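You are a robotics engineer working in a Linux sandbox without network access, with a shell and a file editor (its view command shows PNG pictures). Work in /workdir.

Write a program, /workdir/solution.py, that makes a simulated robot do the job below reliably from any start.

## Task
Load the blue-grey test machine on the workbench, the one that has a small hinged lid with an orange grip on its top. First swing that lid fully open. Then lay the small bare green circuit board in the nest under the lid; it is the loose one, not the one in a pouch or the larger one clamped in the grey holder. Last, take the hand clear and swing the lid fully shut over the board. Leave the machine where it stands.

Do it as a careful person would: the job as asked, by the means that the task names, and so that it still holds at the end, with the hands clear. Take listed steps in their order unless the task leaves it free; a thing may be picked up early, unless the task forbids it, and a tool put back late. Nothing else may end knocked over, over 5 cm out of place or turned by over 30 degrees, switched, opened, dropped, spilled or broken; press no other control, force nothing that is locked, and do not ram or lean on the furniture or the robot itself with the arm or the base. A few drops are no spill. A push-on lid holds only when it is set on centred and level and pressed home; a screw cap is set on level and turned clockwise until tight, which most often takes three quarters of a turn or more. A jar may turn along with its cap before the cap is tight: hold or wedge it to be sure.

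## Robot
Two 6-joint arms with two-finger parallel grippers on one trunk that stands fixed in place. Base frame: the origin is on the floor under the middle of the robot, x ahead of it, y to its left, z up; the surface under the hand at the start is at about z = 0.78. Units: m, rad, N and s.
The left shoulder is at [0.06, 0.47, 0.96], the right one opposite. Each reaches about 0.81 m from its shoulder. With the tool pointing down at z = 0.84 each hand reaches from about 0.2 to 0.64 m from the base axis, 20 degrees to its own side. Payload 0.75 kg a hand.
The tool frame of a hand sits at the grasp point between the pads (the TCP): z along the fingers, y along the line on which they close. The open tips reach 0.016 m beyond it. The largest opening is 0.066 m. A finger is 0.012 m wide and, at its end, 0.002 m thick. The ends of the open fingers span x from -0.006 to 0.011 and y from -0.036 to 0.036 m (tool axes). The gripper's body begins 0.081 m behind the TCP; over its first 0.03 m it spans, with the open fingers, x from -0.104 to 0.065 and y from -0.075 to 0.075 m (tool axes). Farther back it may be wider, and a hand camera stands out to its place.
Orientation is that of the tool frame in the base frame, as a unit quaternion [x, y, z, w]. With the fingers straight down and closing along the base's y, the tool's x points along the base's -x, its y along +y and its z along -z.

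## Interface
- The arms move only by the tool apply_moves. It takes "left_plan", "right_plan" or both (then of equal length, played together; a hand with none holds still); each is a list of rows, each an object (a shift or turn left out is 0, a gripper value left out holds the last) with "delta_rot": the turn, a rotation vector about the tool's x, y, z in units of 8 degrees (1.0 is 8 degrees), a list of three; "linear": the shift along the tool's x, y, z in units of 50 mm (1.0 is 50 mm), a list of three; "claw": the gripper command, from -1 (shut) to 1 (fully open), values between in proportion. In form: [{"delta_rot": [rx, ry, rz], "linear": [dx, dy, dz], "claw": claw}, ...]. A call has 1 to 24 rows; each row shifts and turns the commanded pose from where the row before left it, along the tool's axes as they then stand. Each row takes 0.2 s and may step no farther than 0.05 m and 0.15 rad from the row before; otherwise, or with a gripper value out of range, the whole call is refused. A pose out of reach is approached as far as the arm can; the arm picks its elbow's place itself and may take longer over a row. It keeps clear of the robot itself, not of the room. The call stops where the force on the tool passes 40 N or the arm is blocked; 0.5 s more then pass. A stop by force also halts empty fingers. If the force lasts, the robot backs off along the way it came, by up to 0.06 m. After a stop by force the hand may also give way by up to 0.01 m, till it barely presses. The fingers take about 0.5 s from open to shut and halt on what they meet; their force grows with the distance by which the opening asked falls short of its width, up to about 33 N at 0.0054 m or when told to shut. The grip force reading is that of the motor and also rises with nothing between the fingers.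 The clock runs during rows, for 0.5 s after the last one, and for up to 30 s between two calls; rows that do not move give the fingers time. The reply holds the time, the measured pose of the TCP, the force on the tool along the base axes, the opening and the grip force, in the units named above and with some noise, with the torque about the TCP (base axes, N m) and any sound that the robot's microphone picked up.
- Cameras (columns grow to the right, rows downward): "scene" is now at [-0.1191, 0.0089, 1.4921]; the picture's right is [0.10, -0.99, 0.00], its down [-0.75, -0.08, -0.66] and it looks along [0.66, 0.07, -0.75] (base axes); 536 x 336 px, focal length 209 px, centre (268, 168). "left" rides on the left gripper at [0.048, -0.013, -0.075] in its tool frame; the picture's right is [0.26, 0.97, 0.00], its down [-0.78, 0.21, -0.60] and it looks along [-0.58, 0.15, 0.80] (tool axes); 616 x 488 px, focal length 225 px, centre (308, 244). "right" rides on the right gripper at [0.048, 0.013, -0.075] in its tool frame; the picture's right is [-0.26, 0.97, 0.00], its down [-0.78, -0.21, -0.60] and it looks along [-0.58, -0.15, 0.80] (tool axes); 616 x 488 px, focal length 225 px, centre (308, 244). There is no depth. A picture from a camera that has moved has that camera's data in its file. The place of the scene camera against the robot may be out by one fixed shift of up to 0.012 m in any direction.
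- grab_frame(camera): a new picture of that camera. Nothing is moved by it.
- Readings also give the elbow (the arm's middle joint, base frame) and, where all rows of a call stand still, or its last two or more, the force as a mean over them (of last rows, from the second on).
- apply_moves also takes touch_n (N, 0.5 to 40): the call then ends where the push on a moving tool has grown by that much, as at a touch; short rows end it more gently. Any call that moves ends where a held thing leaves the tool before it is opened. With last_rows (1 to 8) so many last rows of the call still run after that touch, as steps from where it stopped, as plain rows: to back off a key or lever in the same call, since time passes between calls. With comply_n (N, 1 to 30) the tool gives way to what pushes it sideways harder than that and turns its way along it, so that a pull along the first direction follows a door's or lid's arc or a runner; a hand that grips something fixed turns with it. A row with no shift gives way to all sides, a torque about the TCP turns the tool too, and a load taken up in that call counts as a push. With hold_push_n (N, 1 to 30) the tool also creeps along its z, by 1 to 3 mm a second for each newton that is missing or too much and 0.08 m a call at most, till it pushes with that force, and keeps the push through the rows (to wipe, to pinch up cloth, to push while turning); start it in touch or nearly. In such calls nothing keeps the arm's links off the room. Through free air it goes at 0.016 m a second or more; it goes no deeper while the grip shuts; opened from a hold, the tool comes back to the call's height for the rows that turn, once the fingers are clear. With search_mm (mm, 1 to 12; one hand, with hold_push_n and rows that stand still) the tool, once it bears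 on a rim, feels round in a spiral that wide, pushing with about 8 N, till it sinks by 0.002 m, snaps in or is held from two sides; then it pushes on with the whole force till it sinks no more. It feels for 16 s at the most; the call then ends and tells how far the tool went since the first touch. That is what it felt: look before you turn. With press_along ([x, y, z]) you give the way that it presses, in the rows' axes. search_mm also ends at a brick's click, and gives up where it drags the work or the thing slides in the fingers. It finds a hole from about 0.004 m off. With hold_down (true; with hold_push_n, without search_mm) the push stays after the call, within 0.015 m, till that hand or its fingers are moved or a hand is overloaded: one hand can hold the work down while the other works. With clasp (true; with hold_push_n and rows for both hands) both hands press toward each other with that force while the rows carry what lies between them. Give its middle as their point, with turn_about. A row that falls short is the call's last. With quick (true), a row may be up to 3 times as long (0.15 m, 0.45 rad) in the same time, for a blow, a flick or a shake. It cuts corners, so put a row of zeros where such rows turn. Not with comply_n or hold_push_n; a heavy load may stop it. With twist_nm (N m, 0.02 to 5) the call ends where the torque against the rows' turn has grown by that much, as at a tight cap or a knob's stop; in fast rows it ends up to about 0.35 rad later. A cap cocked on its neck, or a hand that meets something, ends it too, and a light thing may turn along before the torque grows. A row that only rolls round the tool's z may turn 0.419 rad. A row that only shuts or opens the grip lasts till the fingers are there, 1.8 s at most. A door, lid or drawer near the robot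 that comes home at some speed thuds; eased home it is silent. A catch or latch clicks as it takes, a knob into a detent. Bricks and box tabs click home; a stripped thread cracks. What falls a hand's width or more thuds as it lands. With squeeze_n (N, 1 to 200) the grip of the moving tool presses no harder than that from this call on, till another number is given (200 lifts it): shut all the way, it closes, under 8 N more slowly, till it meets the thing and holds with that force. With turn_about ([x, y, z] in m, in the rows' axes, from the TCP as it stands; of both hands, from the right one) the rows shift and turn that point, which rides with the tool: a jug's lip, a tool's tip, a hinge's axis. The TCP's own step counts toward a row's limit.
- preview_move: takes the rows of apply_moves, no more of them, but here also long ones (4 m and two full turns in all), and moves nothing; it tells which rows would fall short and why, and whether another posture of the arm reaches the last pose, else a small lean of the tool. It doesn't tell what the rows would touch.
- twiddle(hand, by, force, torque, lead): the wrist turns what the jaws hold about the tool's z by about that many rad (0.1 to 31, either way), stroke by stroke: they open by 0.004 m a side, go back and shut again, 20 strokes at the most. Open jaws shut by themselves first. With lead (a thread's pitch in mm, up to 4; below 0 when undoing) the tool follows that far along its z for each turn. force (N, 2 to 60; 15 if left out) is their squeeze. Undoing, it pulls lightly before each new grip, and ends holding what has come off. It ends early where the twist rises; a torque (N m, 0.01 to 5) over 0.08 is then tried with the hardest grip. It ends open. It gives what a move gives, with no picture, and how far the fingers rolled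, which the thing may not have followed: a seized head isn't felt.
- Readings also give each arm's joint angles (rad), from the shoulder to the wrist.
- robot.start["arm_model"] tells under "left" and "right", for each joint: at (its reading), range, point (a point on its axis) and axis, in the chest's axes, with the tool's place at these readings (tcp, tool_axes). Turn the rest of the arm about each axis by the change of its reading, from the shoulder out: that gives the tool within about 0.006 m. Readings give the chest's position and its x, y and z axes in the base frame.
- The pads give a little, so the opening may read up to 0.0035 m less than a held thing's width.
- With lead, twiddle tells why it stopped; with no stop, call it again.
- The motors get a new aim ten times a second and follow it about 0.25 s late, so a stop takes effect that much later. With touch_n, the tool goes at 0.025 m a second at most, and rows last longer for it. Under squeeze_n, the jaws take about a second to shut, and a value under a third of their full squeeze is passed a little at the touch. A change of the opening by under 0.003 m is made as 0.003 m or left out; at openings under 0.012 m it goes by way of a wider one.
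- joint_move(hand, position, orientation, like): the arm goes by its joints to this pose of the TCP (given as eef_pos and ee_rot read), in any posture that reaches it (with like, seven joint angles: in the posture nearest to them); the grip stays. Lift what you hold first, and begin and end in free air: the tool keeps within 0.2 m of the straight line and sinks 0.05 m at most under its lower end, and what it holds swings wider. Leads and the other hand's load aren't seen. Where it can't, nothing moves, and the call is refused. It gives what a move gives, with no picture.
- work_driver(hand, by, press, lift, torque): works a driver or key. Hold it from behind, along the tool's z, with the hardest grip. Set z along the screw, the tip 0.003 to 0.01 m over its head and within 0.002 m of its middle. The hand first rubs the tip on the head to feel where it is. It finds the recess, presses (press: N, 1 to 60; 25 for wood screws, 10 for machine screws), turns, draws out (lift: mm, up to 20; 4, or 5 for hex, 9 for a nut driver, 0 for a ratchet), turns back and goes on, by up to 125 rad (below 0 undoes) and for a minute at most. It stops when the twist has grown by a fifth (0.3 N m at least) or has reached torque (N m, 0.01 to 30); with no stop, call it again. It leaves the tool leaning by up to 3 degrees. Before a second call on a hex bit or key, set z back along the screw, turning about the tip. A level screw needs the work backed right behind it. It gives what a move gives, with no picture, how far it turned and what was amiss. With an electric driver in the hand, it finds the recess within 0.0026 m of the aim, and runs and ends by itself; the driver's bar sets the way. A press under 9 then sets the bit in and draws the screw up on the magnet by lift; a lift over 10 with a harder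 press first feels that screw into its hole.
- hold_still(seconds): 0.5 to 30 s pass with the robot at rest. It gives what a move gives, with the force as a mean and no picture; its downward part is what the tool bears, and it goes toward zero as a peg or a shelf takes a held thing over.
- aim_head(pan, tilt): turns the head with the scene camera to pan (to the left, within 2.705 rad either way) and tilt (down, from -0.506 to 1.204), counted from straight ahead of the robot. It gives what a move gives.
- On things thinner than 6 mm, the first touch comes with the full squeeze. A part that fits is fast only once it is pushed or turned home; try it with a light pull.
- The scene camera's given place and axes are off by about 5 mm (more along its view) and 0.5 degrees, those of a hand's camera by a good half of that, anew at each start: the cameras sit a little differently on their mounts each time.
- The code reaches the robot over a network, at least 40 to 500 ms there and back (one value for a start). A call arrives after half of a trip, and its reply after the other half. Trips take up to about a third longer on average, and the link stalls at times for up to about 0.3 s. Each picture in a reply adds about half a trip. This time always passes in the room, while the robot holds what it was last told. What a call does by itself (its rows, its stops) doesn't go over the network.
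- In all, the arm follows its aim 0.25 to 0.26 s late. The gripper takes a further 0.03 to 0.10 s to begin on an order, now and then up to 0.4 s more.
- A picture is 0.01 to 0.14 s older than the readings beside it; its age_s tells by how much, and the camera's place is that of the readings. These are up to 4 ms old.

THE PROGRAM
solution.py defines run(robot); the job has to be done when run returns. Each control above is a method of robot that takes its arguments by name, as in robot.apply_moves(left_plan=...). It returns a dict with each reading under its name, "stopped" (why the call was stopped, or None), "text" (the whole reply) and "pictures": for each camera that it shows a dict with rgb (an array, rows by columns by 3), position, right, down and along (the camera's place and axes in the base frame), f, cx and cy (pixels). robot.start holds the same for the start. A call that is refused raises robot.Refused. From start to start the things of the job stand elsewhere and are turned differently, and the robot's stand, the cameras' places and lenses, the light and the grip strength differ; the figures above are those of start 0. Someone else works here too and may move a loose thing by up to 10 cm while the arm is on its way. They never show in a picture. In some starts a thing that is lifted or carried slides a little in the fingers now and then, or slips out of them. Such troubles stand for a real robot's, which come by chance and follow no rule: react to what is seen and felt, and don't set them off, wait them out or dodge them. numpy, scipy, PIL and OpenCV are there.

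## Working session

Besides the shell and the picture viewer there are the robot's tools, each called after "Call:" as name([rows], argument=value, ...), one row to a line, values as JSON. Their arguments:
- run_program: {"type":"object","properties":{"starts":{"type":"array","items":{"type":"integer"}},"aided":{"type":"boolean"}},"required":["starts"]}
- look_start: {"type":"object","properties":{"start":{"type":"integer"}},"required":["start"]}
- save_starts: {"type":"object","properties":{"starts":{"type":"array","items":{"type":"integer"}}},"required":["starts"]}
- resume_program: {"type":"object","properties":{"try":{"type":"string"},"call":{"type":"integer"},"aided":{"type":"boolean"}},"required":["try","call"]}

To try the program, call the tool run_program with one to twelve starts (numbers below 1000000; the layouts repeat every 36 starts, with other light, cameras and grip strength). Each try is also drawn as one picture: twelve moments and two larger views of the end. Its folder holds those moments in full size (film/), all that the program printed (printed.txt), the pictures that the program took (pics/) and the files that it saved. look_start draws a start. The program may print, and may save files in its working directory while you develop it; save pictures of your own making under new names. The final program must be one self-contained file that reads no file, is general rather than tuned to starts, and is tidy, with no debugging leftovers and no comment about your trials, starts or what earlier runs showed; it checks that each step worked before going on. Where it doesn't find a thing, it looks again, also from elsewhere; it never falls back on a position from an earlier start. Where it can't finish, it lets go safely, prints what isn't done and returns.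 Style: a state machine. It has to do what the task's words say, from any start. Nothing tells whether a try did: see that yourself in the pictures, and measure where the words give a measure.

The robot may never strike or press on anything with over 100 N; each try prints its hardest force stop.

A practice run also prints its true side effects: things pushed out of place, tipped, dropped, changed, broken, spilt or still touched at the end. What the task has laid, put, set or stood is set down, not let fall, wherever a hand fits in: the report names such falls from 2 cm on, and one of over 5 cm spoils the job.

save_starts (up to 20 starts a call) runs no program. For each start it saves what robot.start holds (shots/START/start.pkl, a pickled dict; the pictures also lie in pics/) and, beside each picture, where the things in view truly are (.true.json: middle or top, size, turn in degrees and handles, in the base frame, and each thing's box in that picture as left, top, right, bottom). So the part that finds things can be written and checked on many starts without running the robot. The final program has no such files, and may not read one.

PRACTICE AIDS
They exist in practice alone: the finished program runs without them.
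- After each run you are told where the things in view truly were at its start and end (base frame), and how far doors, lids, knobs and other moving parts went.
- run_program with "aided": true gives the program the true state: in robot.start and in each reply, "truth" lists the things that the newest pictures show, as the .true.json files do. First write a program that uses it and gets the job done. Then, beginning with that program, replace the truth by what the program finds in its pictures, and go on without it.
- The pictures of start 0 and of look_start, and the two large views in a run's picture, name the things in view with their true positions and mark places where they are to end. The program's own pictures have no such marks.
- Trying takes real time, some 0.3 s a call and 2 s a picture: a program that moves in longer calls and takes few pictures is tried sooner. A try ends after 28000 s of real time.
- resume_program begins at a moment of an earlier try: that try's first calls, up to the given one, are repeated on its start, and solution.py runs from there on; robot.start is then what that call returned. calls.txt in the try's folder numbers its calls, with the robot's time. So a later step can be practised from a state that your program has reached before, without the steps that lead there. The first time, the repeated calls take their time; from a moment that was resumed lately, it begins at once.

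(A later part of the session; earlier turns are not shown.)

```bash
cd /workdir; ls; ls dev runs; cat dev/core.py
```

```text
dev
pics
runs
shots
solution.py
start0
v
dev:
D.pkl
DG.pkl
base.py
core.py
data.py
e1.py
e2.py
e3.py
e4.py
fitfing.py
geo.py
model.py
mont.py
t1.py
t2.py
vis.py
zoom.py

runs:
003_start3
004_start0
005_start8
006_start8
007_start7
008_start7
"""Load the test machine: open its lid, lay the loose green board in the nest, shut the lid.

The arms' readings are off by millimetres and degrees, so every close step is steered by sight:
the outlines of the machine, the board and the fingers are fitted to the hand cameras' pictures,
and each fit corrects that arm's idea of where its fingertips truly are.
"""
import itertools

import cv2
import numpy as np
from numpy.linalg import inv, norm
from scipy.spatial import ConvexHull
from scipy.spatial.transform import Rotation

MM = 1e-3
DEG = np.pi / 180
BENCH_Z = 0.78


# ---------------------------------------------------------------------------- rigid motions

def pose(position=(0, 0, 0), rotation=np.eye(3)):
    matrix = np.eye(4)
    matrix[:3, :3], matrix[:3, 3] = rotation, position
    return matrix


def twist(six):
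    """The pose made of a shift and a rotation vector."""
    return pose(six[:3], Rotation.from_rotvec(six[3:6]).as_matrix())


def untwist(matrix):
    return np.r_[matrix[:3, 3], Rotation.from_matrix(matrix[:3, :3]).as_rotvec()]


def flat(x, y, z, yaw=0.0):
    return twist([x, y, z, 0, 0, yaw])


def raised(matrix, height):
    return pose((0, 0, height)) @ matrix


def apply(matrix, points):
    return np.asarray(points) @ matrix[:3, :3].T + matrix[:3, 3]


def yaw_of(matrix):
    return np.arctan2(matrix[1, 0], matrix[0, 0])


def tilt_of(matrix):
    return np.arccos(np.clip(matrix[2, 2], -1, 1))


def half_turn(angle):
    """The angle brought within a quarter turn of zero by half turns."""
    return (angle + np.pi / 2) % np.pi - np.pi / 2


def gap(goal, now):
    """Shift and rotation vector from one pose to another, in the outer frame's axes."""
    turn = Rotation.from_matrix(goal[:3, :3] @ now[:3, :3].T).as_rotvec()
    return np.r_[goal[:3, 3] - now[:3, 3], turn]


def nudged(matrix, six):
    return pose(matrix[:3, 3] + six[:3], Rotation.from_rotvec(six[3:]).as_matrix() @ matrix[:3, :3])


def hand_pose(point, heading, pitch):
    """Fingertips at a point, closing level, leaning from straight down toward a heading."""
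    return pose(point, Rotation.from_euler("ZY", [heading, np.pi - pitch]).as_matrix())


def backed(hand, distance):
    return hand @ pose((0, 0, -distance))


def slopes(function, count):
    """Value and numerical derivative of a function at zero."""
    value = function(np.zeros(count))
    return value, np.column_stack([(function(1e-5 * e) - value) / 1e-5 for e in np.eye(count)])


# ---------------------------------------------------------------------------- shapes

class Solid:
    """A convex part with a shade, given by its corners in millimetres."""

    def __init__(self, shade, corners):
        self.shade = shade
        self.corners = np.array(corners, float) * MM
        hull = ConvexHull(self.corners)
        self.faces = hull.equations
        self.planes = np.unique(hull.equations.round(7), axis=0)
        self.edges = np.array([(i, j, *np.delete(hull.simplices[i], k))
                               for i, row in enumerate(hull.neighbors)
                               for k, j in enumerate(row) if i < j])

    def outline(self, eye, spacing):
        """Points on the silhouette seen from the eye, and its direction at each."""
        facing = self.faces[:, :3] @ eye + self.faces[:, 3] > 0
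        rim = self.edges[facing[self.edges[:, 0]] != facing[self.edges[:, 1]]]
        rows = [np.zeros((0, 6))]
        for a, b in zip(self.corners[rim[:, 2]], self.corners[rim[:, 3]]):
            count = int(norm(b - a) / spacing + 0.7)
            rows += [np.r_[a + (b - a) * (i + 0.5) / count, b - a] for i in range(count)]
        return np.hsplit(np.vstack(rows), 2)

    def depths(self, place, rays):
        """How far along each camera ray the part, at this place in the camera's frame, is hit."""
        rise = rays @ place[:3, :3] @ self.planes[:, :3].T
        height = self.planes[:, :3] @ inv(place)[:3, 3] + self.planes[:, 3]
        reach = -height / np.where(np.abs(rise) < 1e-12, 1e-12, rise)
        enter = np.where(rise < 0, reach, 0).max(1)
        leave = np.where(rise >= 0, reach, np.inf).min(1)
        return np.where(enter < leave, enter, np.inf)


def box(shade, xs, ys, zs, radius=0.0):
    low, high = np.array([xs, ys, zs], float).T
    signs = np.array(list(itertools.product((0, 1), repeat=3)))
    round_off = signs[1:] / norm(signs[1:], axis=1)[:, None] * radius
    corners = [np.where(s, high - radius, low + radius) + round_off * (2 * s - 1) for s in signs]
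    return Solid(shade, np.unique(np.vstack(corners), axis=0))


def cylinder(shade, x, y, radius, zs):
    return Solid(shade, [(x + radius * np.cos(a), y + radius * np.sin(a), z)
                         for z in zs for a in np.arange(20) * np.pi / 10])


# The machine's frame: on the bench under its middle, x toward its display, y toward its nest.
MACHINE = [
    box("blue", (-75, 75), (-95, 95), (0.5, 34), 3.5),
    box("light", (41, 75), (-95, 95), (25, 76), 4),
    box("black", (40.6, 42), (-82, 1), (43.2, 66.4)),
    box("dark", (-57, 13), (27.5, 76.5), (30, 41), 1.5),
    box("dark", (14.5, 22.5), (23.4, 28.5), (33, 63.6)),
    box("dark", (14.5, 22.5), (75.5, 80.6), (33, 63.6)),
    cylinder("dark", 0, -22, 11.3, (33, 49.5)),
    cylinder("other", 0, -72, 7, (33, 58)),
    *[cylinder("ring", -52, y, 8.7, (33, 37.8)) for y in (-18, -58)],
    *[cylinder("black", -52, y, 6.5, (37, 38)) for y in (-18, -58)],
]
DECK_Z = 34 * MM
DECK_HALF = np.array([75, 95]) * MM
NEST = pose(np.array([-22, 52, 37]) * MM)
NEST_HALF = np.array([32, 22]) * MM
HINGE = np.array([19, 52, 60]) * MM

# The lid's frame: on the hinge, with the machine's axes while the lid is shut.
LID = [
    box("orange", (-81, -73.2), (-15, 15), (2.5, 16.4), 1.5),
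    box("clear", (-80, 0), (-22, 22), (-1.5, 1.5)),
    box("dark", (-79.7, -76.5), (-19.6, 19.6), (-17, -1.5)),
    box("white", (-64.5, -18), (-16, 16), (-17.4, -12), 1),
]
LID_OPEN = 95 * DEG
GRIP_POINT = np.array([-77.5, 0, 11.5]) * MM
GRIP_WIDTH = 30 * MM

# The board's frame: under its middle, x along its length.
BOARD = [box("green", (-21, 21), (-11, 11), (1.2, 1.6))]
BOARD_SIZE = np.array([42, 22]) * MM

# The hand's frame: between the ends of the fingers, with the tool's axes.
TIP = pose(np.array([3.6, 0, 16.9]) * MM)
TIP_HALF_WIDTH = 5.2 * MM
FINGER_EDGES = np.array([[(-5.2, 0.2, 0), (-24.8, 5.4, -56.9)],
                         [(-5.2, 0.2, 0), (5.2, 0.2, 0)],
                         [(5.2, 0.2, 0), (10.9, 15.2, -30.9)]]) * MM
FINGER_BULK = np.array([(-7, -2, 2), (7, -2, 2), (-7, 3, 2), (7, 3, 2), (13, 17, -31), (13, 0, -31),
                        (24, 38, -52), (24, 1, -52), (-28, 3, -57), (-28, 38, -57),
                        (-34, 3, -82), (-34, 42, -82), (24, 42, -82), (24, 3, -82)])
FINGERS = {side: Solid("finger", FINGER_BULK * (1, side, 1)) for side in (1, -1)}
FULL_OPENING = 0.066

# How the tones (brightness, blue against red, green) fall from a shade to the one behind it.
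CONTRAST = {
    ("blue", "bench"): (0, 1, 0), ("light", "bench"): (0, 1.3, 0),
    ("black", "light"): (-0.5, 0, 0), ("black", "ring"): (-0.5, 0, 0),
    ("dark", "blue"): (-0.6, -0.8, 0), ("dark", "light"): (-0.7, 0, 0),
    ("dark", "bench"): (-0.5, 0.5, 0), ("dark", "clear"): (-0.5, 0, 0),
    ("white", "dark"): (0.5, 0, 0),
    **{("orange", behind): (0, -0.6, 0)
       for behind in ("blue", "bench", "clear", "light", "dark", "white")},
    ("green", "bench"): (0, 0, 2),
}


def lid_pose(angle):
    return twist([*HINGE, 0, angle, 0])


# ---------------------------------------------------------------------------- pictures

def tones(rgb):
    red, green, blue = np.moveaxis(rgb, -1, 0) + 12
    return np.stack([np.log((red + green + blue) / 3), np.log(blue / red),
                     np.log(green * green / (red * blue)) / 2], -1)


def sample(image, pixels):
    pixels = pixels.astype(np.float32)
    return cv2.remap(image, pixels[..., 0], pixels[..., 1], cv2.INTER_LINEAR,
                     borderMode=cv2.BORDER_REPLICATE)


class Picture:
    """A camera's picture, with the camera's pose and the fingers that stand in its view."""

    def __init__(self, data):
        self.rgb = cv2.GaussianBlur(data["rgb"].astype(np.float32), (0, 0), 0.7)
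        self.focal = data["f"]
        self.centre = np.array([data["cx"], data["cy"]]) - 0.5
        self.size = np.array(self.rgb.shape[1::-1])
        axes = np.column_stack([data["right"], data["down"], data["along"]])
        self.camera = pose(data["position"], Rotation.from_matrix(axes).as_matrix())
        self.fingers = []

    def project(self, points):
        return self.centre + self.focal * points[..., :2] / np.maximum(points[..., 2:], 1e-3)

    def rays(self, pixels):
        return np.column_stack([(pixels - self.centre) / self.focal, np.ones(len(pixels))])

    def contains(self, pixels):
        return ((pixels > 4) & (pixels < self.size - 5)).all(-1)

    def find_edges(self, pixels, normals, contrast, reach):
        """Where along each normal the expected step in tone lies, and how strong it is."""
        steps = np.arange(-reach - 2.5, reach + 2.51, 0.5)
        line = pixels[:, None] + steps[:, None] * normals[:, None]
        across = (normals[:, ::-1] * (1, -1))[:, None]
        profile = sum(sample(self.rgb, line + k * across) for k in (-1, 0, 1)) / 3
        level = (tones(profile) * contrast[:, None]).sum(-1)
        fall, offsets = (level[:, :-6] - level[:, 6:])[:, 2:-2], steps[5:-5]
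        best = (fall * np.exp(-0.5 * (offsets / (1.2 * reach)) ** 2)).argmax(1)
        rows = np.arange(len(best))
        window = profile[rows[:, None], best[:, None] + np.arange(11)]
        change = window[:, :2].mean(1) - window[:, -2:].mean(1)
        slope = np.maximum((-np.diff(window, axis=1) * change[:, None]).sum(-1), 0) ** 2 + 1e-9
        offset = offsets[best] + slope @ (np.arange(10) / 2 - 2.25) / slope.sum(1)
        peaked = (best > 0) & (best < len(offsets) - 1)
        return pixels + offset[:, None] * normals, fall[rows, best] * peaked

    def plan_view(self, xs, ys, height):
        """Tones over a level grid, and where on it the picture shows more than the fingers."""
        grid = np.stack([*np.meshgrid(xs, ys), np.full((len(ys), len(xs)), height)], -1)
        points = apply(inv(self.camera), grid)
        pixels = self.project(points)
        free = np.ones(self.rgb.shape[:2], np.float32)
        for solid, place in self.fingers:
            corners = self.project(apply(place, solid.corners)).clip(-5000, 5000)
            cv2.fillConvexPoly(free, cv2.convexHull(corners.astype(np.int32)), 0)
        shown = (points[..., 2] > 0.02) & self.contains(pixels) & (sample(free, pixels) > 0.5)
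        return tones(sample(self.rgb, pixels)), shown


class Outline:
    """The points of a thing's outline that a picture should show."""

    def __init__(self, picture, fixed, hinged, place, angle, spacing):
        parts = [(s, place) for s in fixed] + [(s, place @ lid_pose(angle)) for s in hinged]
        rows = []
        for index, (solid, where) in enumerate(parts):
            points, directions = solid.outline(inv(where)[:3, 3], spacing)
            seen = apply(where, points)
            normals = np.cross(seen, directions @ where[:3, :3].T)
            normals *= -np.sign(normals @ apply(where, solid.corners.mean(0)))[:, None]
            normals = normals[:, :2] / (norm(normals[:, :2], axis=1)[:, None] + 1e-15)
            keep = (seen[:, 2] > 0.02) & picture.contains(picture.project(seen))
            rows.append(np.column_stack([np.full(len(points), index), points, seen, normals])[keep])
        owner, points, seen, normals = np.hsplit(np.vstack(rows), (1, 4, 7))
        owner, pixels = owner[:, 0].astype(int), picture.project(seen)
        parts += picture.fingers

        def depths(offset):
            rays = picture.rays(pixels + offset * normals)
            return np.array([solid.depths(where, rays) for solid, where in parts]
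                            + [np.full(len(rays), 99.0)])

        shades = [solid.shade for solid, _ in parts] + ["bench"]
        beside, behind = depths(0.3), depths(2.0).argmin(0)
        contrast = np.array([CONTRAST.get((shades[a], shades[b]), (0, 0, 0))
                             for a, b in zip(owner, behind)], float).reshape(-1, 3)
        keep = (contrast.any(1) & (depths(-0.5).argmin(0) == owner)
                & (beside.argmin(0) == behind) & (beside.min(0) > 0.99 * seen[:, 2]))
        self.points, self.pixels, self.normals = points[keep], pixels[keep], normals[keep]
        self.contrast, self.owner = contrast[keep], owner[keep]
        self.hinged = self.owner >= len(fixed)

    def placed(self, angle):
        return np.where(self.hinged[:, None], apply(lid_pose(angle), self.points), self.points)

    def match(self, image, pixels, width):
        """How well each point, put at these pixels, lies on a step of the right kind."""
        step = width * self.normals
        fall = sample(image, pixels - step) - sample(image, pixels + step)
        return (fall * self.contrast).sum(-1).clip(-0.2, 0.5)


class Fit:
    """A thing's pose in a camera's frame, from a guess with a covariance in the thing's frame."""

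    def __init__(self, picture, fixed, guess, doubt, hinged=(), angle=0.0, angle_doubt=1e-3):
        self.picture, self.fixed, self.hinged = picture, fixed, hinged
        self.guess, self.place, self.angle = guess, guess, angle
        self.doubt = self.left_doubt = doubt
        self.spacing = 3 * MM if hinged else 1.2 * MM
        self.share, self.count = 0.0, 0
        self.search()
        self.refine(angle, angle_doubt)

    def outline(self, spacing):
        return Outline(self.picture, self.fixed, self.hinged, self.place, self.angle, spacing)

    def search(self):
        """Try random poses, ever closer round the best so far."""
        random = np.random.default_rng(0)
        for width, scale in ((5, 1.2), (3, 0.45), (2, 0.15)):
            outline = self.outline(1.7 * self.spacing)
            if len(outline.points) < 10:
                return
            points = outline.placed(self.angle)
            width = min(width, self.picture.focal * 40 * MM / norm(self.place[:3, 3]) / 6 + 0.5)
            moves = random.normal(size=(2500, 6)) @ np.linalg.cholesky(self.doubt).T * scale
            moves[0] = 0
            moved = points @ Rotation.from_rotvec(moves[:, 3:]).as_matrix().transpose(0, 2, 1)
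            pixels = self.picture.project(apply(self.place, moved + moves[:, None, :3]))
            image = tones(cv2.GaussianBlur(self.picture.rgb, (0, 0), 0.5 * width))
            score = (outline.match(image, pixels, width) * self.picture.contains(pixels)).mean(1)
            self.place = self.place @ twist(moves[score.argmax()])

    def refine(self, angle, angle_doubt):
        """Pull the outline onto the nearest edges by robust least squares."""
        prior = np.diag([0.0] * 6 + [angle_doubt ** -2])
        prior[:6, :6] = inv(self.doubt)
        for reach in (7, 4.5, 3, 2.5):
            outline = self.outline(self.spacing)
            self.count = len(outline.points)
            if self.count < 10:
                self.share = 0.0
                return
            edges, strength = self.picture.find_edges(outline.pixels, outline.normals,
                                                      outline.contrast, reach)

            def misses(x):
                points = apply(self.place @ twist(x), outline.placed(self.angle + x[6]))
                return ((self.picture.project(points) - edges) * outline.normals).sum(1)

            for _ in range(4):
                miss, jacobian = slopes(misses, 7)
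                weight = (strength > 0.12) * np.minimum(strength / 0.4, 1)
                weight /= (1 + (miss / max(0.6, reach / 4)) ** 2) ** 1.5
                strayed = np.r_[untwist(inv(self.guess) @ self.place), self.angle - angle]
                information = jacobian.T @ (weight[:, None] * jacobian) + prior
                step = -np.linalg.solve(information, jacobian.T @ (weight * miss) + prior @ strayed)
                self.place, self.angle = self.place @ twist(step), self.angle + step[6]
            self.left_doubt = inv(information)[:6, :6]
            self.share = np.mean((strength > 0.12) & (np.abs(miss) < 1.2))


def likeliest_lid_angle(picture, place):
    """The angle at which the lid's outline best matches the picture."""
    image = tones(picture.rgb)
    angles = np.linspace(0, LID_OPEN, 39)
    scores = []
    for angle in angles:
        outline = Outline(picture, MACHINE, LID, place, angle, 3 * MM)
        lid = outline.hinged
        scores.append(outline.match(image, outline.pixels[None], 2.0)[0, lid].sum() / (lid.sum() + 10)
                      if lid.any() else 0.0)
    return angles[np.argmax(scores)]


def fit_mount(views, mount):
    """The camera's true pose in the hand's frame, from the edges of the open fingers."""
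    doubt = np.array([2, 2, 3, 3, 3, 3]) * MM
    along = [np.linspace(*span) for span in ((0.04, 0.9, 16), (0.2, 0.8, 5), (0.08, 0.9, 14))]
    finger = np.vstack([np.hstack([a + (b - a) * t[:, None], np.tile(b - a, (len(t), 1))])
                        for (a, b), t in zip(FINGER_EDGES, along)])
    shift = np.zeros(6)
    for reach in (22, 16, 10, 6, 4, 3):
        found = []
        for (picture, opening), side in itertools.product(views, (1, -1)):
            points = (finger[:, :3] + (0, opening / 2, 0)) * (1, side, 1)
            middle = np.array([0, side * (opening / 2 + 2 * MM), -14 * MM])
            to_camera = inv(mount @ twist(shift))
            pixels = picture.project(apply(to_camera, points))
            ahead = picture.project(apply(to_camera, points + 0.01 * finger[:, 3:] * (1, side, 1)))
            normals = (ahead - pixels)[:, ::-1] * (1, -1) / norm(ahead - pixels, axis=1)[:, None]
            outward = pixels - picture.project(apply(to_camera, middle))
            normals *= np.sign((outward * normals).sum(1))[:, None]
            edges, strength = picture.find_edges(pixels, normals,
                                                 np.tile((-1, 0, 0), (len(pixels), 1)), reach)
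            good = (strength > 0.25) & picture.contains(pixels)
            found.append((picture, points[good], edges[good], normals[good]))

        def misses(x):
            to_camera = inv(mount @ twist(shift + x))
            return np.concatenate([((picture.project(apply(to_camera, p)) - e) * n).sum(1)
                                   for picture, p, e, n in found])

        scale = max(0.4, reach / 5)
        for _ in range(4):
            miss, jacobian = slopes(misses, 6)
            weight = 1 / (scale ** 2 + miss ** 2) / len(views)
            shift -= np.linalg.solve(jacobian.T @ (weight[:, None] * jacobian) + np.diag(doubt ** -2),
                                     jacobian.T @ (weight * miss) + shift / doubt ** 2)
    return mount @ twist(shift), np.sum(np.abs(miss) < 0.7) / (2 * len(finger) * len(views))


# ---------------------------------------------------------------------------- searching

def rectangles(field, shown, xs, ys, size, band, yaws, count):
    """Places (score, x, y, yaw) where a rectangle stands out from its surround on all sides."""
    cell = xs[1] - xs[0]
    half = int((np.hypot(*size) / 2 + band) / cell) + 1
    x, y = np.meshgrid(*[np.arange(-half, half + 1) * cell] * 2)
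    weights = shown.astype(np.float32)

    def mean_over(patch):
        kernel = patch.astype(np.float32) / patch.sum()
        seen = cv2.filter2D(weights, -1, kernel, borderType=cv2.BORDER_CONSTANT)
        total = cv2.filter2D(field * weights, -1, kernel, borderType=cv2.BORDER_CONSTANT)
        return np.where(seen > 0.3, total / np.maximum(seen, 0.3), np.nan)

    scores = []
    for yaw in yaws:
        u, v = x * np.cos(yaw) + y * np.sin(yaw), y * np.cos(yaw) - x * np.sin(yaw)
        inside = (np.abs(u) < size[0] / 2) & (np.abs(v) < size[1] / 2)
        sides = []
        for out, across, length, width in ((u, v, *size), (-u, v, *size),
                                           (v, u, *size[::-1]), (-v, u, *size[::-1])):
            beyond = out - length / 2
            outer = (beyond > 0) & (beyond < band) & (np.abs(across) < width / 2)
            sides.append(mean_over(inside & (beyond > -band)) - mean_over(outer))
        sides = np.nan_to_num(sides)
        scores.append((sides.min(0) + sides.mean(0)) / 2)
    best, turn = np.max(scores, 0), np.argmax(scores, 0)
    found = []
    for _ in range(count):
        row, column = np.unravel_index(best.argmax(), best.shape)
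        found.append((best[row, column], xs[column], ys[row], yaws[turn[row, column]]))
        best[np.hypot(xs - xs[column], (ys - ys[row])[:, None]) < 0.8 * max(size)] = -np.inf
    return found


def find_machine(picture):
    """The machine's pose from one whole picture, or None."""
    xs, ys = np.arange(0.1, 0.9, 0.005), np.arange(-0.7, 0.7, 0.005)
    plan, shown = picture.plan_view(xs, ys, BENCH_Z + DECK_Z / 2)
    doubt = np.diag(np.array([12 * MM, 8 * MM, 3 * MM, 0.4 * DEG, 0.4 * DEG, 4 * DEG]) ** 2)
    fits = []
    for _, x, y, yaw in rectangles(plan[..., 1], shown, xs, ys, (0.15, 0.2), 0.03,
                                   np.arange(-60, 61, 10) * DEG, 3):
        fit = Fit(picture, MACHINE, inv(picture.camera) @ flat(x, y, BENCH_Z, yaw), doubt, LID)
        if fit.count > 100 and fit.share > 0.5:
            fits.append(fit)
    if not fits:
        return None
    place = picture.camera @ max(fits, key=lambda fit: fit.share).place
    return flat(*place[:2, 3], BENCH_Z, yaw_of(place))


def in_pouch(picture, board):
    """Whether a pouch's yellow label lies just beyond an end of this board."""
    steps = np.arange(-0.06, 0.06, 0.002)
    plan, shown = picture.plan_view(board[0, 3] + steps, board[1, 3] + steps, board[2, 3])
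    yellow = plan[..., 2] - plan[..., 1] / 2
    yellow[plan[..., 2] + plan[..., 1] / 2 > 0.15] = 0
    x, y = np.meshgrid(steps, steps)
    u, v = x * board[0, 0] + y * board[1, 0], x * board[0, 1] + y * board[1, 1]
    labels = [shown & (np.abs(u - at * MM) < 5 * MM) & (np.abs(v) < 14 * MM)
              for at in (-37, -34, -31, -28, 28, 31, 34, 37)]
    levels = [np.median(yellow[label]) for label in labels if label.sum() > 20]
    return bool(levels) and max(levels) - np.median(yellow[shown]) > 0.2


def find_boards(picture, xs, ys, height):
    """Bare green boards of the right size lying at this height: (score, pose), best first."""
    plan, shown = picture.plan_view(xs, ys, height)
    green = plan[..., 2] - np.maximum(-0.8 - plan[..., 1], 0) - np.maximum(plan[..., 1] - 0.3, 0)
    found = [(score, flat(x, y, height, yaw)) for score, x, y, yaw in
             rectangles(green.clip(-0.2, 0.35), shown, xs, ys, BOARD_SIZE, 0.007,
                        np.arange(-90, 90, 12) * DEG, 6)]
    return [(score, board) for score, board in found if score > 0.025 and not in_pouch(picture, board)]
```

```bash
cd /workdir; cat dev/base.py; cat dev/e4.py; cat dev/t2.py
```

```text
import numpy as np, pickle, time
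from scipy.spatial.transform import Rotation as Rot
np.set_printoptions(precision=4, suppress=True, linewidth=160)
def tool_R(z, y):
    z=np.array(z,float); z/=np.linalg.norm(z); y=np.array(y,float); y-=z*(y@z); y/=np.linalg.norm(y)
    return np.column_stack([np.cross(y,z),y,z])
def pitched(t, yaw=0, roll=0):
    return Rot.from_euler('z',yaw,degrees=True).as_matrix()@Rot.from_euler('x',roll,degrees=True).as_matrix()@tool_R([np.sin(np.radians(t)),0,-np.cos(np.radians(t))],[0,1,0])
LOG=[]
class Arm:
    def __init__(s,robot,side):
        s.robot=robot; s.side=side; s.upd(robot.start); s.cp=s.p.copy(); s.cR=s.R.copy(); s.claw=1
    def upd(s,r):
        s.r=r; s.p=np.array(r[s.side+'_eef_pos']); s.R=Rot.from_quat(r[s.side+'_ee_rot']).as_matrix()
        if r['stopped']: s.cp=s.p.copy(); s.cR=s.R.copy()
    def rows(s,p,R,step=0.03,astep=0.12,claw=None):
        p=np.array(p,float)
        rv=Rot.from_matrix(s.cR.T@R).as_rotvec(); n=int(max(1,np.ceil(np.linalg.norm(p-s.cp)/step),np.ceil(np.linalg.norm(rv)/astep)))
        out=[]; d=(p-s.cp)/n
        if claw is not None: s.claw=claw
        for i in range(n):
            out.append(dict(linear=list(s.cR.T@d/0.05),delta_rot=list(rv/n/np.radians(8)),claw=s.claw))
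            s.cp=s.cp+d; s.cR=s.cR@Rot.from_rotvec(rv/n).as_matrix()
        return out
    def send(s,rows,tag='',**kw):
        for i in range(0,len(rows),24):
            r=s.robot.apply_moves(**{s.side+'_plan':rows[i:i+24]},**kw); s.upd(r)
            if r['stopped']: break
        print(tag,s.side,'t',r['time'],'cmd',s.cp,'err',(s.p-s.cp)*1000,'rot',np.degrees(Rot.from_matrix(s.R@s.cR.T).as_rotvec()).round(1),'F',r[s.side+'_wrist_force'],'w',r[s.side+'_grip_width'],r['stopped'],list(r['pictures']))
        LOG.append((tag,r))
        return r
    def go(s,p,R,tag='',step=0.03,claw=None,**kw):
        return s.send(s.rows(p,R,step=step,claw=claw),tag,**kw)
def thing(r,n):
    t=r['truth']
    if isinstance(t,dict): t=t['things']
    return [x for x in t if x['name']==n][0]
def save():
    pickle.dump(LOG,open('log.pkl','wb'))
def grab(robot,cam,tag=''):
    r=robot.grab_frame(camera=cam); LOG.append(('pic '+tag,r)); return r
class Kin:
    def __init__(s,start,side):
        m=start['arm_model'][side]; k=[i for i,a in enumerate(m['axis']) if np.linalg.norm(a)>0.5]
        s.k=k; C=np.array(start['chest axes']).T; c=np.array(start['chest position'])
        s.at=np.array(m['at'])[k]; s.rng=np.array(m['range'])[k]
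        s.pt=np.array(m['point'])[k]@C.T+c; s.ax=np.array(m['axis'])[k]@C.T; s.ax/=np.linalg.norm(s.ax,axis=1)[:,None]
        s.p0=C@np.array(m['tcp'])+c; s.R0=Rot.from_matrix(C@np.array(m['tool_axes']).T).as_matrix()
    def fk(s,q):
        R=np.eye(3); t=np.zeros(3); ax=[];pt=[]
        Rs=Rot.from_rotvec(s.ax*(q-s.at)[:,None]).as_matrix()
        for i in range(6):
            ax.append(R@s.ax[i]); pt.append(R@s.pt[i]+t)
            t=t+R@(s.pt[i]-Rs[i]@s.pt[i]); R=R@Rs[i]
        p=R@s.p0+t; ax=np.array(ax); pt=np.array(pt)
        return p,R@s.R0,np.vstack([np.cross(ax,p-pt).T,ax.T]),pt
    def ik(s,p,R,q):
        q=np.array(q,float)
        for _ in range(60):
            a,A,J,_=s.fk(q); e=np.r_[p-a,Rot.from_matrix(R@A.T).as_rotvec()]
            if np.abs(e).max()<1e-5: break
            d=np.linalg.solve(J.T@J+1e-5*np.eye(6),J.T@e); d*=min(1,0.3/np.abs(d).max())
            q=np.clip(q+d,s.rng[:,0],s.rng[:,1])
        return q,np.abs(e).max()
LEAD_UP=np.array([2.5,13,4,7,4,2])*1e-3; LEAD_DN=np.array([-3,-24,-6,0,-6,-5])*1e-3
class Arm2(Arm):
    def __init__(s,robot,side):
        Arm.__init__(s,robot,side); s.K=Kin(robot.start,side); s.lead=np.zeros(6)
    def q(s):
        return s.K.ik(s.p,s.R,np.array(s.r[s.side+'_joint angles'])[s.K.k])[0]
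    def path(s,ways,tag='',step=0.02,claw=None,**kw):
        q=s.q(); p0,R0=s.p,s.R; rows=[]
        for p,R in ways:
            p=np.array(p,float); rv=Rot.from_matrix(R0.T@R).as_rotvec()
            n=int(max(1,np.ceil(np.linalg.norm(p-p0)/step),np.ceil(np.linalg.norm(rv)/0.1)))
            for i in range(1,n+1):
                qn,e=s.K.ik(p0+(p-p0)*i/n,R0@Rot.from_rotvec(rv*i/n).as_matrix(),q)
                if e>1e-3: print('UNREACH',e)
                d=qn-q; s.lead=np.where(d>1e-3,LEAD_UP,np.where(d<-1e-3,LEAD_DN,s.lead)); q=qn
                a,A,_,_=s.K.fk(q+s.lead); rows+=s.rows(a,A,step=0.049,astep=0.149,claw=claw)
            p0,R0=p,R
        for i in range(0,len(rows),24):
            r=s.robot.apply_moves(**{s.side+'_plan':rows[i:i+24]},**kw); s.upd(r)
            if r['stopped']: break
        print(tag,s.side,'t',r['time'],'tgt',p0,'err',((s.p-p0)*1000).round(1),'rot',np.degrees(Rot.from_matrix(s.R@R0.T).as_rotvec()).round(1),'F',r[s.side+'_wrist_force'],'w',r[s.side+'_grip_width'],r[s.side+'_gripper_force'],r['stopped'],[l for l in r['text'].split('\n') if not l.startswith(('left','right','chest','head','time'))])
        LOG.append((tag,r)); return r
    def to(s,p,R,tag='',**kw): return s.path([(p,R)],tag,**kw)
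    def grip(s,w,tag='',**kw):
        s.claw=w/0.033-1; return s.send([dict(claw=s.claw)]*2,tag,**kw)
def lidpt(piv,th,u,n):
    th=np.radians(th); return piv+np.array([-u*np.cos(th)+n*np.sin(th),0,u*np.sin(th)+n*np.cos(th)])
def run(robot):
    L=Arm2(robot,'left'); R=Arm2(robot,'right')
    piv=np.array(thing(robot.start,'tester lid')['pivot'])
    def lid(r):
        try: print('   LID',thing(r,'tester lid')['now'],thing(r,'module tester')['centre'])
        except Exception as e: print('   LID ?')
    R.to([0.36,-0.13,0.95],pitched(10,yaw=80),'watch')
    P=pitched(25); back=P[:,2]*0.010
    g=lambda th: lidpt(piv,th,0.077,0.012)-back+[0.002,0,0.008]
    L.to(g(0)+[-0.01,0,0.05],P,'above'); grab(robot,'left')
    L.to(g(0),P,'at',step=0.008); grab(robot,'left'); grab(robot,'right')
    L.grip(0,'pinch'); grab(robot,'left'); grab(robot,'right')
    L.path([(g(t),P) for t in range(4,25,4)],'lift',step=0.01); lid(grab(robot,'right'))
    L.path([(g(t),P) for t in range(28,53,4)],'lift',step=0.01); lid(grab(robot,'right')); grab(robot,'left')
    L.grip(0.05,'release'); lid(grab(robot,'right'))
    robot.hold_still(seconds=3); lid(grab(robot,'right'))
    L.grip(0,'pinch',squeeze_n=10)
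    L.path([(g(t),P) for t in range(56,97,4)],'lift',step=0.01); lid(grab(robot,'right')); grab(robot,'left')
    L.grip(0.06,'release'); lid(grab(robot,'right'))
    L.to(g(95)+[-0.02,0,0.03],P,'up')
    L.to(piv+[-0.045,0,0.06],pitched(15),'look'); lid(grab(robot,'left'))
    L.to(piv+[-0.045,0,0.02],pitched(15),'look'); lid(grab(robot,'left')); grab(robot,'right')
    L.to(piv+[-0.1,0.05,0.12],pitched(15),'look')
    save()
import sys,time,pickle,json; sys.path.insert(0,'dev')
import core; from core import *
np.set_printoptions(precision=3,suppress=True,linewidth=150)
for s in range(36):
    d=pickle.load(open(f'shots/{s}/start.pkl','rb')); th={}
    for c in ('scene','right'): th.update({t['name']:t for t in json.load(open(f'shots/{s}/pics/000_{c}.true.json'))['things']})
    pic=Picture(d['pictures']['scene']); t=time.time(); M=find_machine(pic); t1=time.time()-t
    out=f"{s} "+(f"{((M[:2,3]-th['module tester']['centre'][:2])*1000).round(0)} {yaw_of(M)/DEG:.1f}" if M is not None else 'NONE')+f" {t1:.1f}s |"
    b=np.array(th['radio module']['centre'][:2]); t=time.time()
    for sc,B in find_boards(pic,np.arange(0.15,0.7,0.002),np.arange(-0.6,0.4,0.002),0.78)[:4]:
        e=norm(B[:2,3]-b); out+=f" {sc:.3f}"+(f"* e{e*1000:.0f} y{half_turn(yaw_of(B)-(th['radio module']['yaw']+90)*DEG)/DEG:.0f}" if e<0.03 else f"@{B[0,3]:.2f},{B[1,3]:.2f}")
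    print(out,f'{time.time()-t:.1f}s')
```

```bash
cd /workdir; python3 dev/mont.py v/re0.png 2 1.3 runs/008_start7/pics/*.png 2>&1 | tail -2; ls runs/008_start7 runs/008_start7/pics; cat runs/008_start7/printed.txt | cut -c1-260; cat dev/mont.py; cat shots/7/pics/000_scene.true.json | head -c 3500
```

```text
runs/008_start7:
calls.txt
film
film.png
log.pkl
pics
printed.txt
solution.py

runs/008_start7/pics:
000_left.json
000_left.png
000_right.json
000_right.png
000_scene.json
000_scene.png
004_left.json
004_left.png
006_left.json
006_left.png
007_right.json
007_right.png
009_left.json
009_left.png
010_right.json
010_right.png
013_right.json
013_right.png
015_right.json
015_right.png
016_left.json
016_left.png
018_right.json
018_right.png
021_right.json
021_right.png
025_right.json
025_right.png
026_left.json
026_left.png
028_right.json
028_right.png
031_left.json
031_left.png
034_left.json
034_left.png
035_right.json
035_right.png
watch right t 3.6 tgt [ 0.36 -0.13  0.95] err [ 0.7  1.1 -1.1] rot [0.3 0.2 0.2] F [0.1, 1.1, 6.0] w 0.0661 0.0 None []
above left t 6.0 tgt [0.3598 0.052  0.9191] err [ 0.3  0.5 -1.7] rot [0.2 0.  0. ] F [-8.7, 18.1, -0.1] w 0.0661 0.1 None []
at left t 8.1 tgt [0.3698 0.052  0.8691] err [ 0.2 -1.6  0.8] rot [ 0.  -0.2 -0.2] F [1.4, -2.9, 5.1] w 0.0661 0.1 None []
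pinch left t 9.4 cmd [0.3701 0.054  0.8613] err [ 0.3061 -1.8716  7.731 ] rot [-0.2 -0.7  0. ] F [-2.7, 3.0, 5.6] w 0.0294 None []
lift left t 11.3 tgt [0.3813 0.052  0.8993] err [ -4.    0.8 -10.2] rot [0.8 1.1 0.3] F [-1.4, -0.8, -13.0] w 0.0297 32.9 None []
   LID 15.8 [0.43, 0.0, 0.818]
lift left t 13.6 tgt [0.4088 0.052  0.9251] err [-6.2  1.2 -5.2] rot [0.6 1.2 0.5] F [-16.0, 22.5, -2.7] w 0.0297 33.9 None []
   LID 45.4 [0.43, 0.0, 0.818]
release left t 15.8 cmd [0.4093 0.0524 0.9195] err [-6.5331  1.037   0.7011] rot [0.3 0.6 0.4] F [-3.0, 5.8, -2.1] w 0.0496 None []
   LID 45.5 [0.43, 0.0, 0.818]
   LID 45.5 [0.43, 0.0, 0.818]
pinch left t 21.8 cmd [0.4093 0.0524 0.9195] err [-6.2331  0.837   1.1011] rot [0.3 0.6 0.4] F [-1.4, 4.1, -0.9] w 0.0297 None []
lift left t 24.8 tgt [0.4668 0.052  0.9324] err [-0.4  1.5  2.1] rot [-0.2  0.   0.5] F [-15.8, 20.6, -0.5] w 0.0297 10.0 None []
   LID 94.6 [0.43, 0.0, 0.818]
release left t 27.1 cmd [0.4672 0.0525 0.9263] err [-0.7307  1.948   8.0971] rot [-0.5 -0.4  0.6] F [-7.0, 10.5, -3.6] w 0.0596 None []
   LID 94.6 [0.43, 0.0, 0.818]
up left t 28.1 tgt [0.4454 0.052  0.9627] err [ 0.1 -1.7 -5.5] rot [0.4 0.6 0.1] F [16.0, -20.8, 0.8] w 0.0596 0.1 None []
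look left t 29.5 tgt [0.404 0.052 0.9  ] err [-0.7 -2.1  0. ] rot [ 0.  -0.1 -0.2] F [3.8, -3.4, 5.5] w 0.0596 0.1 None []
   LID 94.6 [0.43, 0.0, 0.818]
look left t 30.8 tgt [0.404 0.052 0.86 ] err [-0.3 -1.4  1.3] rot [ 0.1 -0.2  0. ] F [1.5, -5.6, 5.9] w 0.0596 0.0 None []
   LID 94.6 [0.43, 0.0, 0.818]
look left t 32.9 tgt [0.349 0.102 0.96 ] err [-0.6 -0.5 -0.8] rot [ 0.1 -0.1  0.2] F [11.7, -16.8, 0.2] w 0.0596 0.2 None []
import sys,cv2,glob,numpy as np
def mont(files,out,cols=3,scale=1.0,crop=None):
    ims=[]
    for f in files:
        im=cv2.imread(f) if isinstance(f,str) else f
        if crop: im=im[crop[1]:crop[3],crop[0]:crop[2]]
        im=cv2.resize(im,None,fx=scale,fy=scale,interpolation=cv2.INTER_CUBIC if scale>1 else cv2.INTER_AREA)
        if isinstance(f,str): cv2.putText(im,f.split('/')[-3][:14]+' '+f.split('/')[-1][:-4],(3,14),0,0.45,(0,255,255),1)
        ims.append(im)
    h=max(i.shape[0] for i in ims); w=max(i.shape[1] for i in ims)
    ims=[cv2.copyMakeBorder(i,0,h-i.shape[0],0,w-i.shape[1],0) for i in ims]
    while len(ims)%cols: ims.append(np.zeros_like(ims[0]))
    cv2.imwrite(out,np.vstack([np.hstack(ims[i:i+cols]) for i in range(0,len(ims),cols)]))
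if __name__=='__main__':
    mont(sys.argv[4:],sys.argv[1],int(sys.argv[2]),float(sys.argv[3]))
{"time_s": 0.0, "things": [{"name": "tester lid", "centre": [0.399, 0.052, 0.84], "handles": [[0.372, 0.052, 0.85]], "moves": "turns", "axis": [0.0, 1.0, 0.0], "pivot": [0.449, 0.052, 0.84], "now": -0.0, "shut_open": [0.0, 95.0], "box": [236, 112, 250, 133]}, {"name": "radio module", "centre": [0.44, -0.283, 0.785], "size": [0.022, 0.042, 0.01], "yaw": -71.0, "tilt": 0, "foot_top_z": [0.78, 0.79], "box": [328, 117, 338, 126]}, {"name": "tester nest", "top": [0.408, 0.052, 0.817], "size": [0.044, 0.064], "yaw": -90.0}, {"name": "tester pressure plate", "centre": [0.408, 0.052, 0.826], "moves": "slides", "axis": [0.0, 0.0, 1.0], "now": -0.0, "shut_open": [0.0, 0.012], "box": [239, 118, 248, 128]}, {"name": "flash button", "centre": [0.378, -0.058, 0.816], "handles": [[0.378, -0.058, 0.817]], "moves": "slides", "axis": [0.0, 0.0, -1.0], "now": -0.0, "shut_open": [0.0, 0.002]}, {"name": "tester power switch", "centre": [0.428, -0.072, 0.828], "handles": [[0.427, -0.072, 0.831]], "moves": "turns", "axis": [0.0, 1.0, 0.0], "pivot": [0.434, -0.072, 0.815], "now": -0.0, "shut_open": [0.0, 50.0]}, {"name": "test button", "centre": [0.378, -0.018, 0.816], "handles": [[0.378, -0.018, 0.817]], "moves": "slides", "axis": [0.0, 0.0, -1.0], "now": -0.0, "shut_open": [0.0, 0.002]}, {"name": "module tester", "centre": [0.43, 0.0, 0.818], "size": [0.19, 0.15, 0.076], "yaw": -90.0, "tilt": 0, "foot_top_z": [0.78, 0.856], "box": [230, 96, 286, 143]}, {"name": "voltage dial", "centre": [0.43, -0.022, 0.823], "handles": [[0.43, -0.022, 0.825]], "moves": "turns", "axis": [0.0, 0.0, -1.0], "pivot": [0.43, -0.022, 0.814], "now": 0.0, "shut_open": [0.0, 270.0], "box": [261, 115, 267, 123]}, {"name": "relay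 module", "centre": [0.56, 0.16, 0.789], "size": [0.026, 0.048, 0.017], "yaw": -85.0, "tilt": 0, "foot_top_z": [0.78, 0.797], "box": [213, 96, 220, 107]}, {"name": "relay module", "centre": [0.55, 0.1, 0.789], "size": [0.026, 0.048, 0.017], "yaw": -102.0, "tilt": 0, "foot_top_z": [0.78, 0.797]}, {"name": "clock module", "centre": [0.38, -0.3, 0.785], "size": [0.024, 0.036, 0.01], "yaw": -70.0, "tilt": 0, "foot_top_z": [0.78, 0.79], "box": [335, 129, 346, 139]}, {"name": "wifi board multipack", "centre": [0.601, 0.319, 0.791], "size": [0.1, 0.125, 0.022], "yaw": -90.0, "tilt": 0, "foot_top_z": [0.78, 0.802], "box": [165, 82, 189, 107]}, {"name": "unsealed pouch", "centre": [0.565, -0.18, 0.786], "size": [0.056, 0.104, 0.012], "yaw": -92.0, "tilt": 0, "foot_top_z": [0.78, 0.792], "box": [294, 89, 310, 108]}, {"name": "unsealed pouch", "centre": [0.565, -0.27, 0.786], "size": [0.056, 0.104, 0.012], "yaw": -87.0, "tilt": 0, "foot_top_z": [0.78, 0.792], "box": [315, 88, 334, 107]}, {"name": "breadboard", "centre": [0.575, -0.103, 0.784], "size": [0.054, 0.083, 0.008], "yaw": -83.0, "tilt": 0, "foot_top_z": [0.78, 0.788], "box": [274, 88, 291, 105]}]}
```

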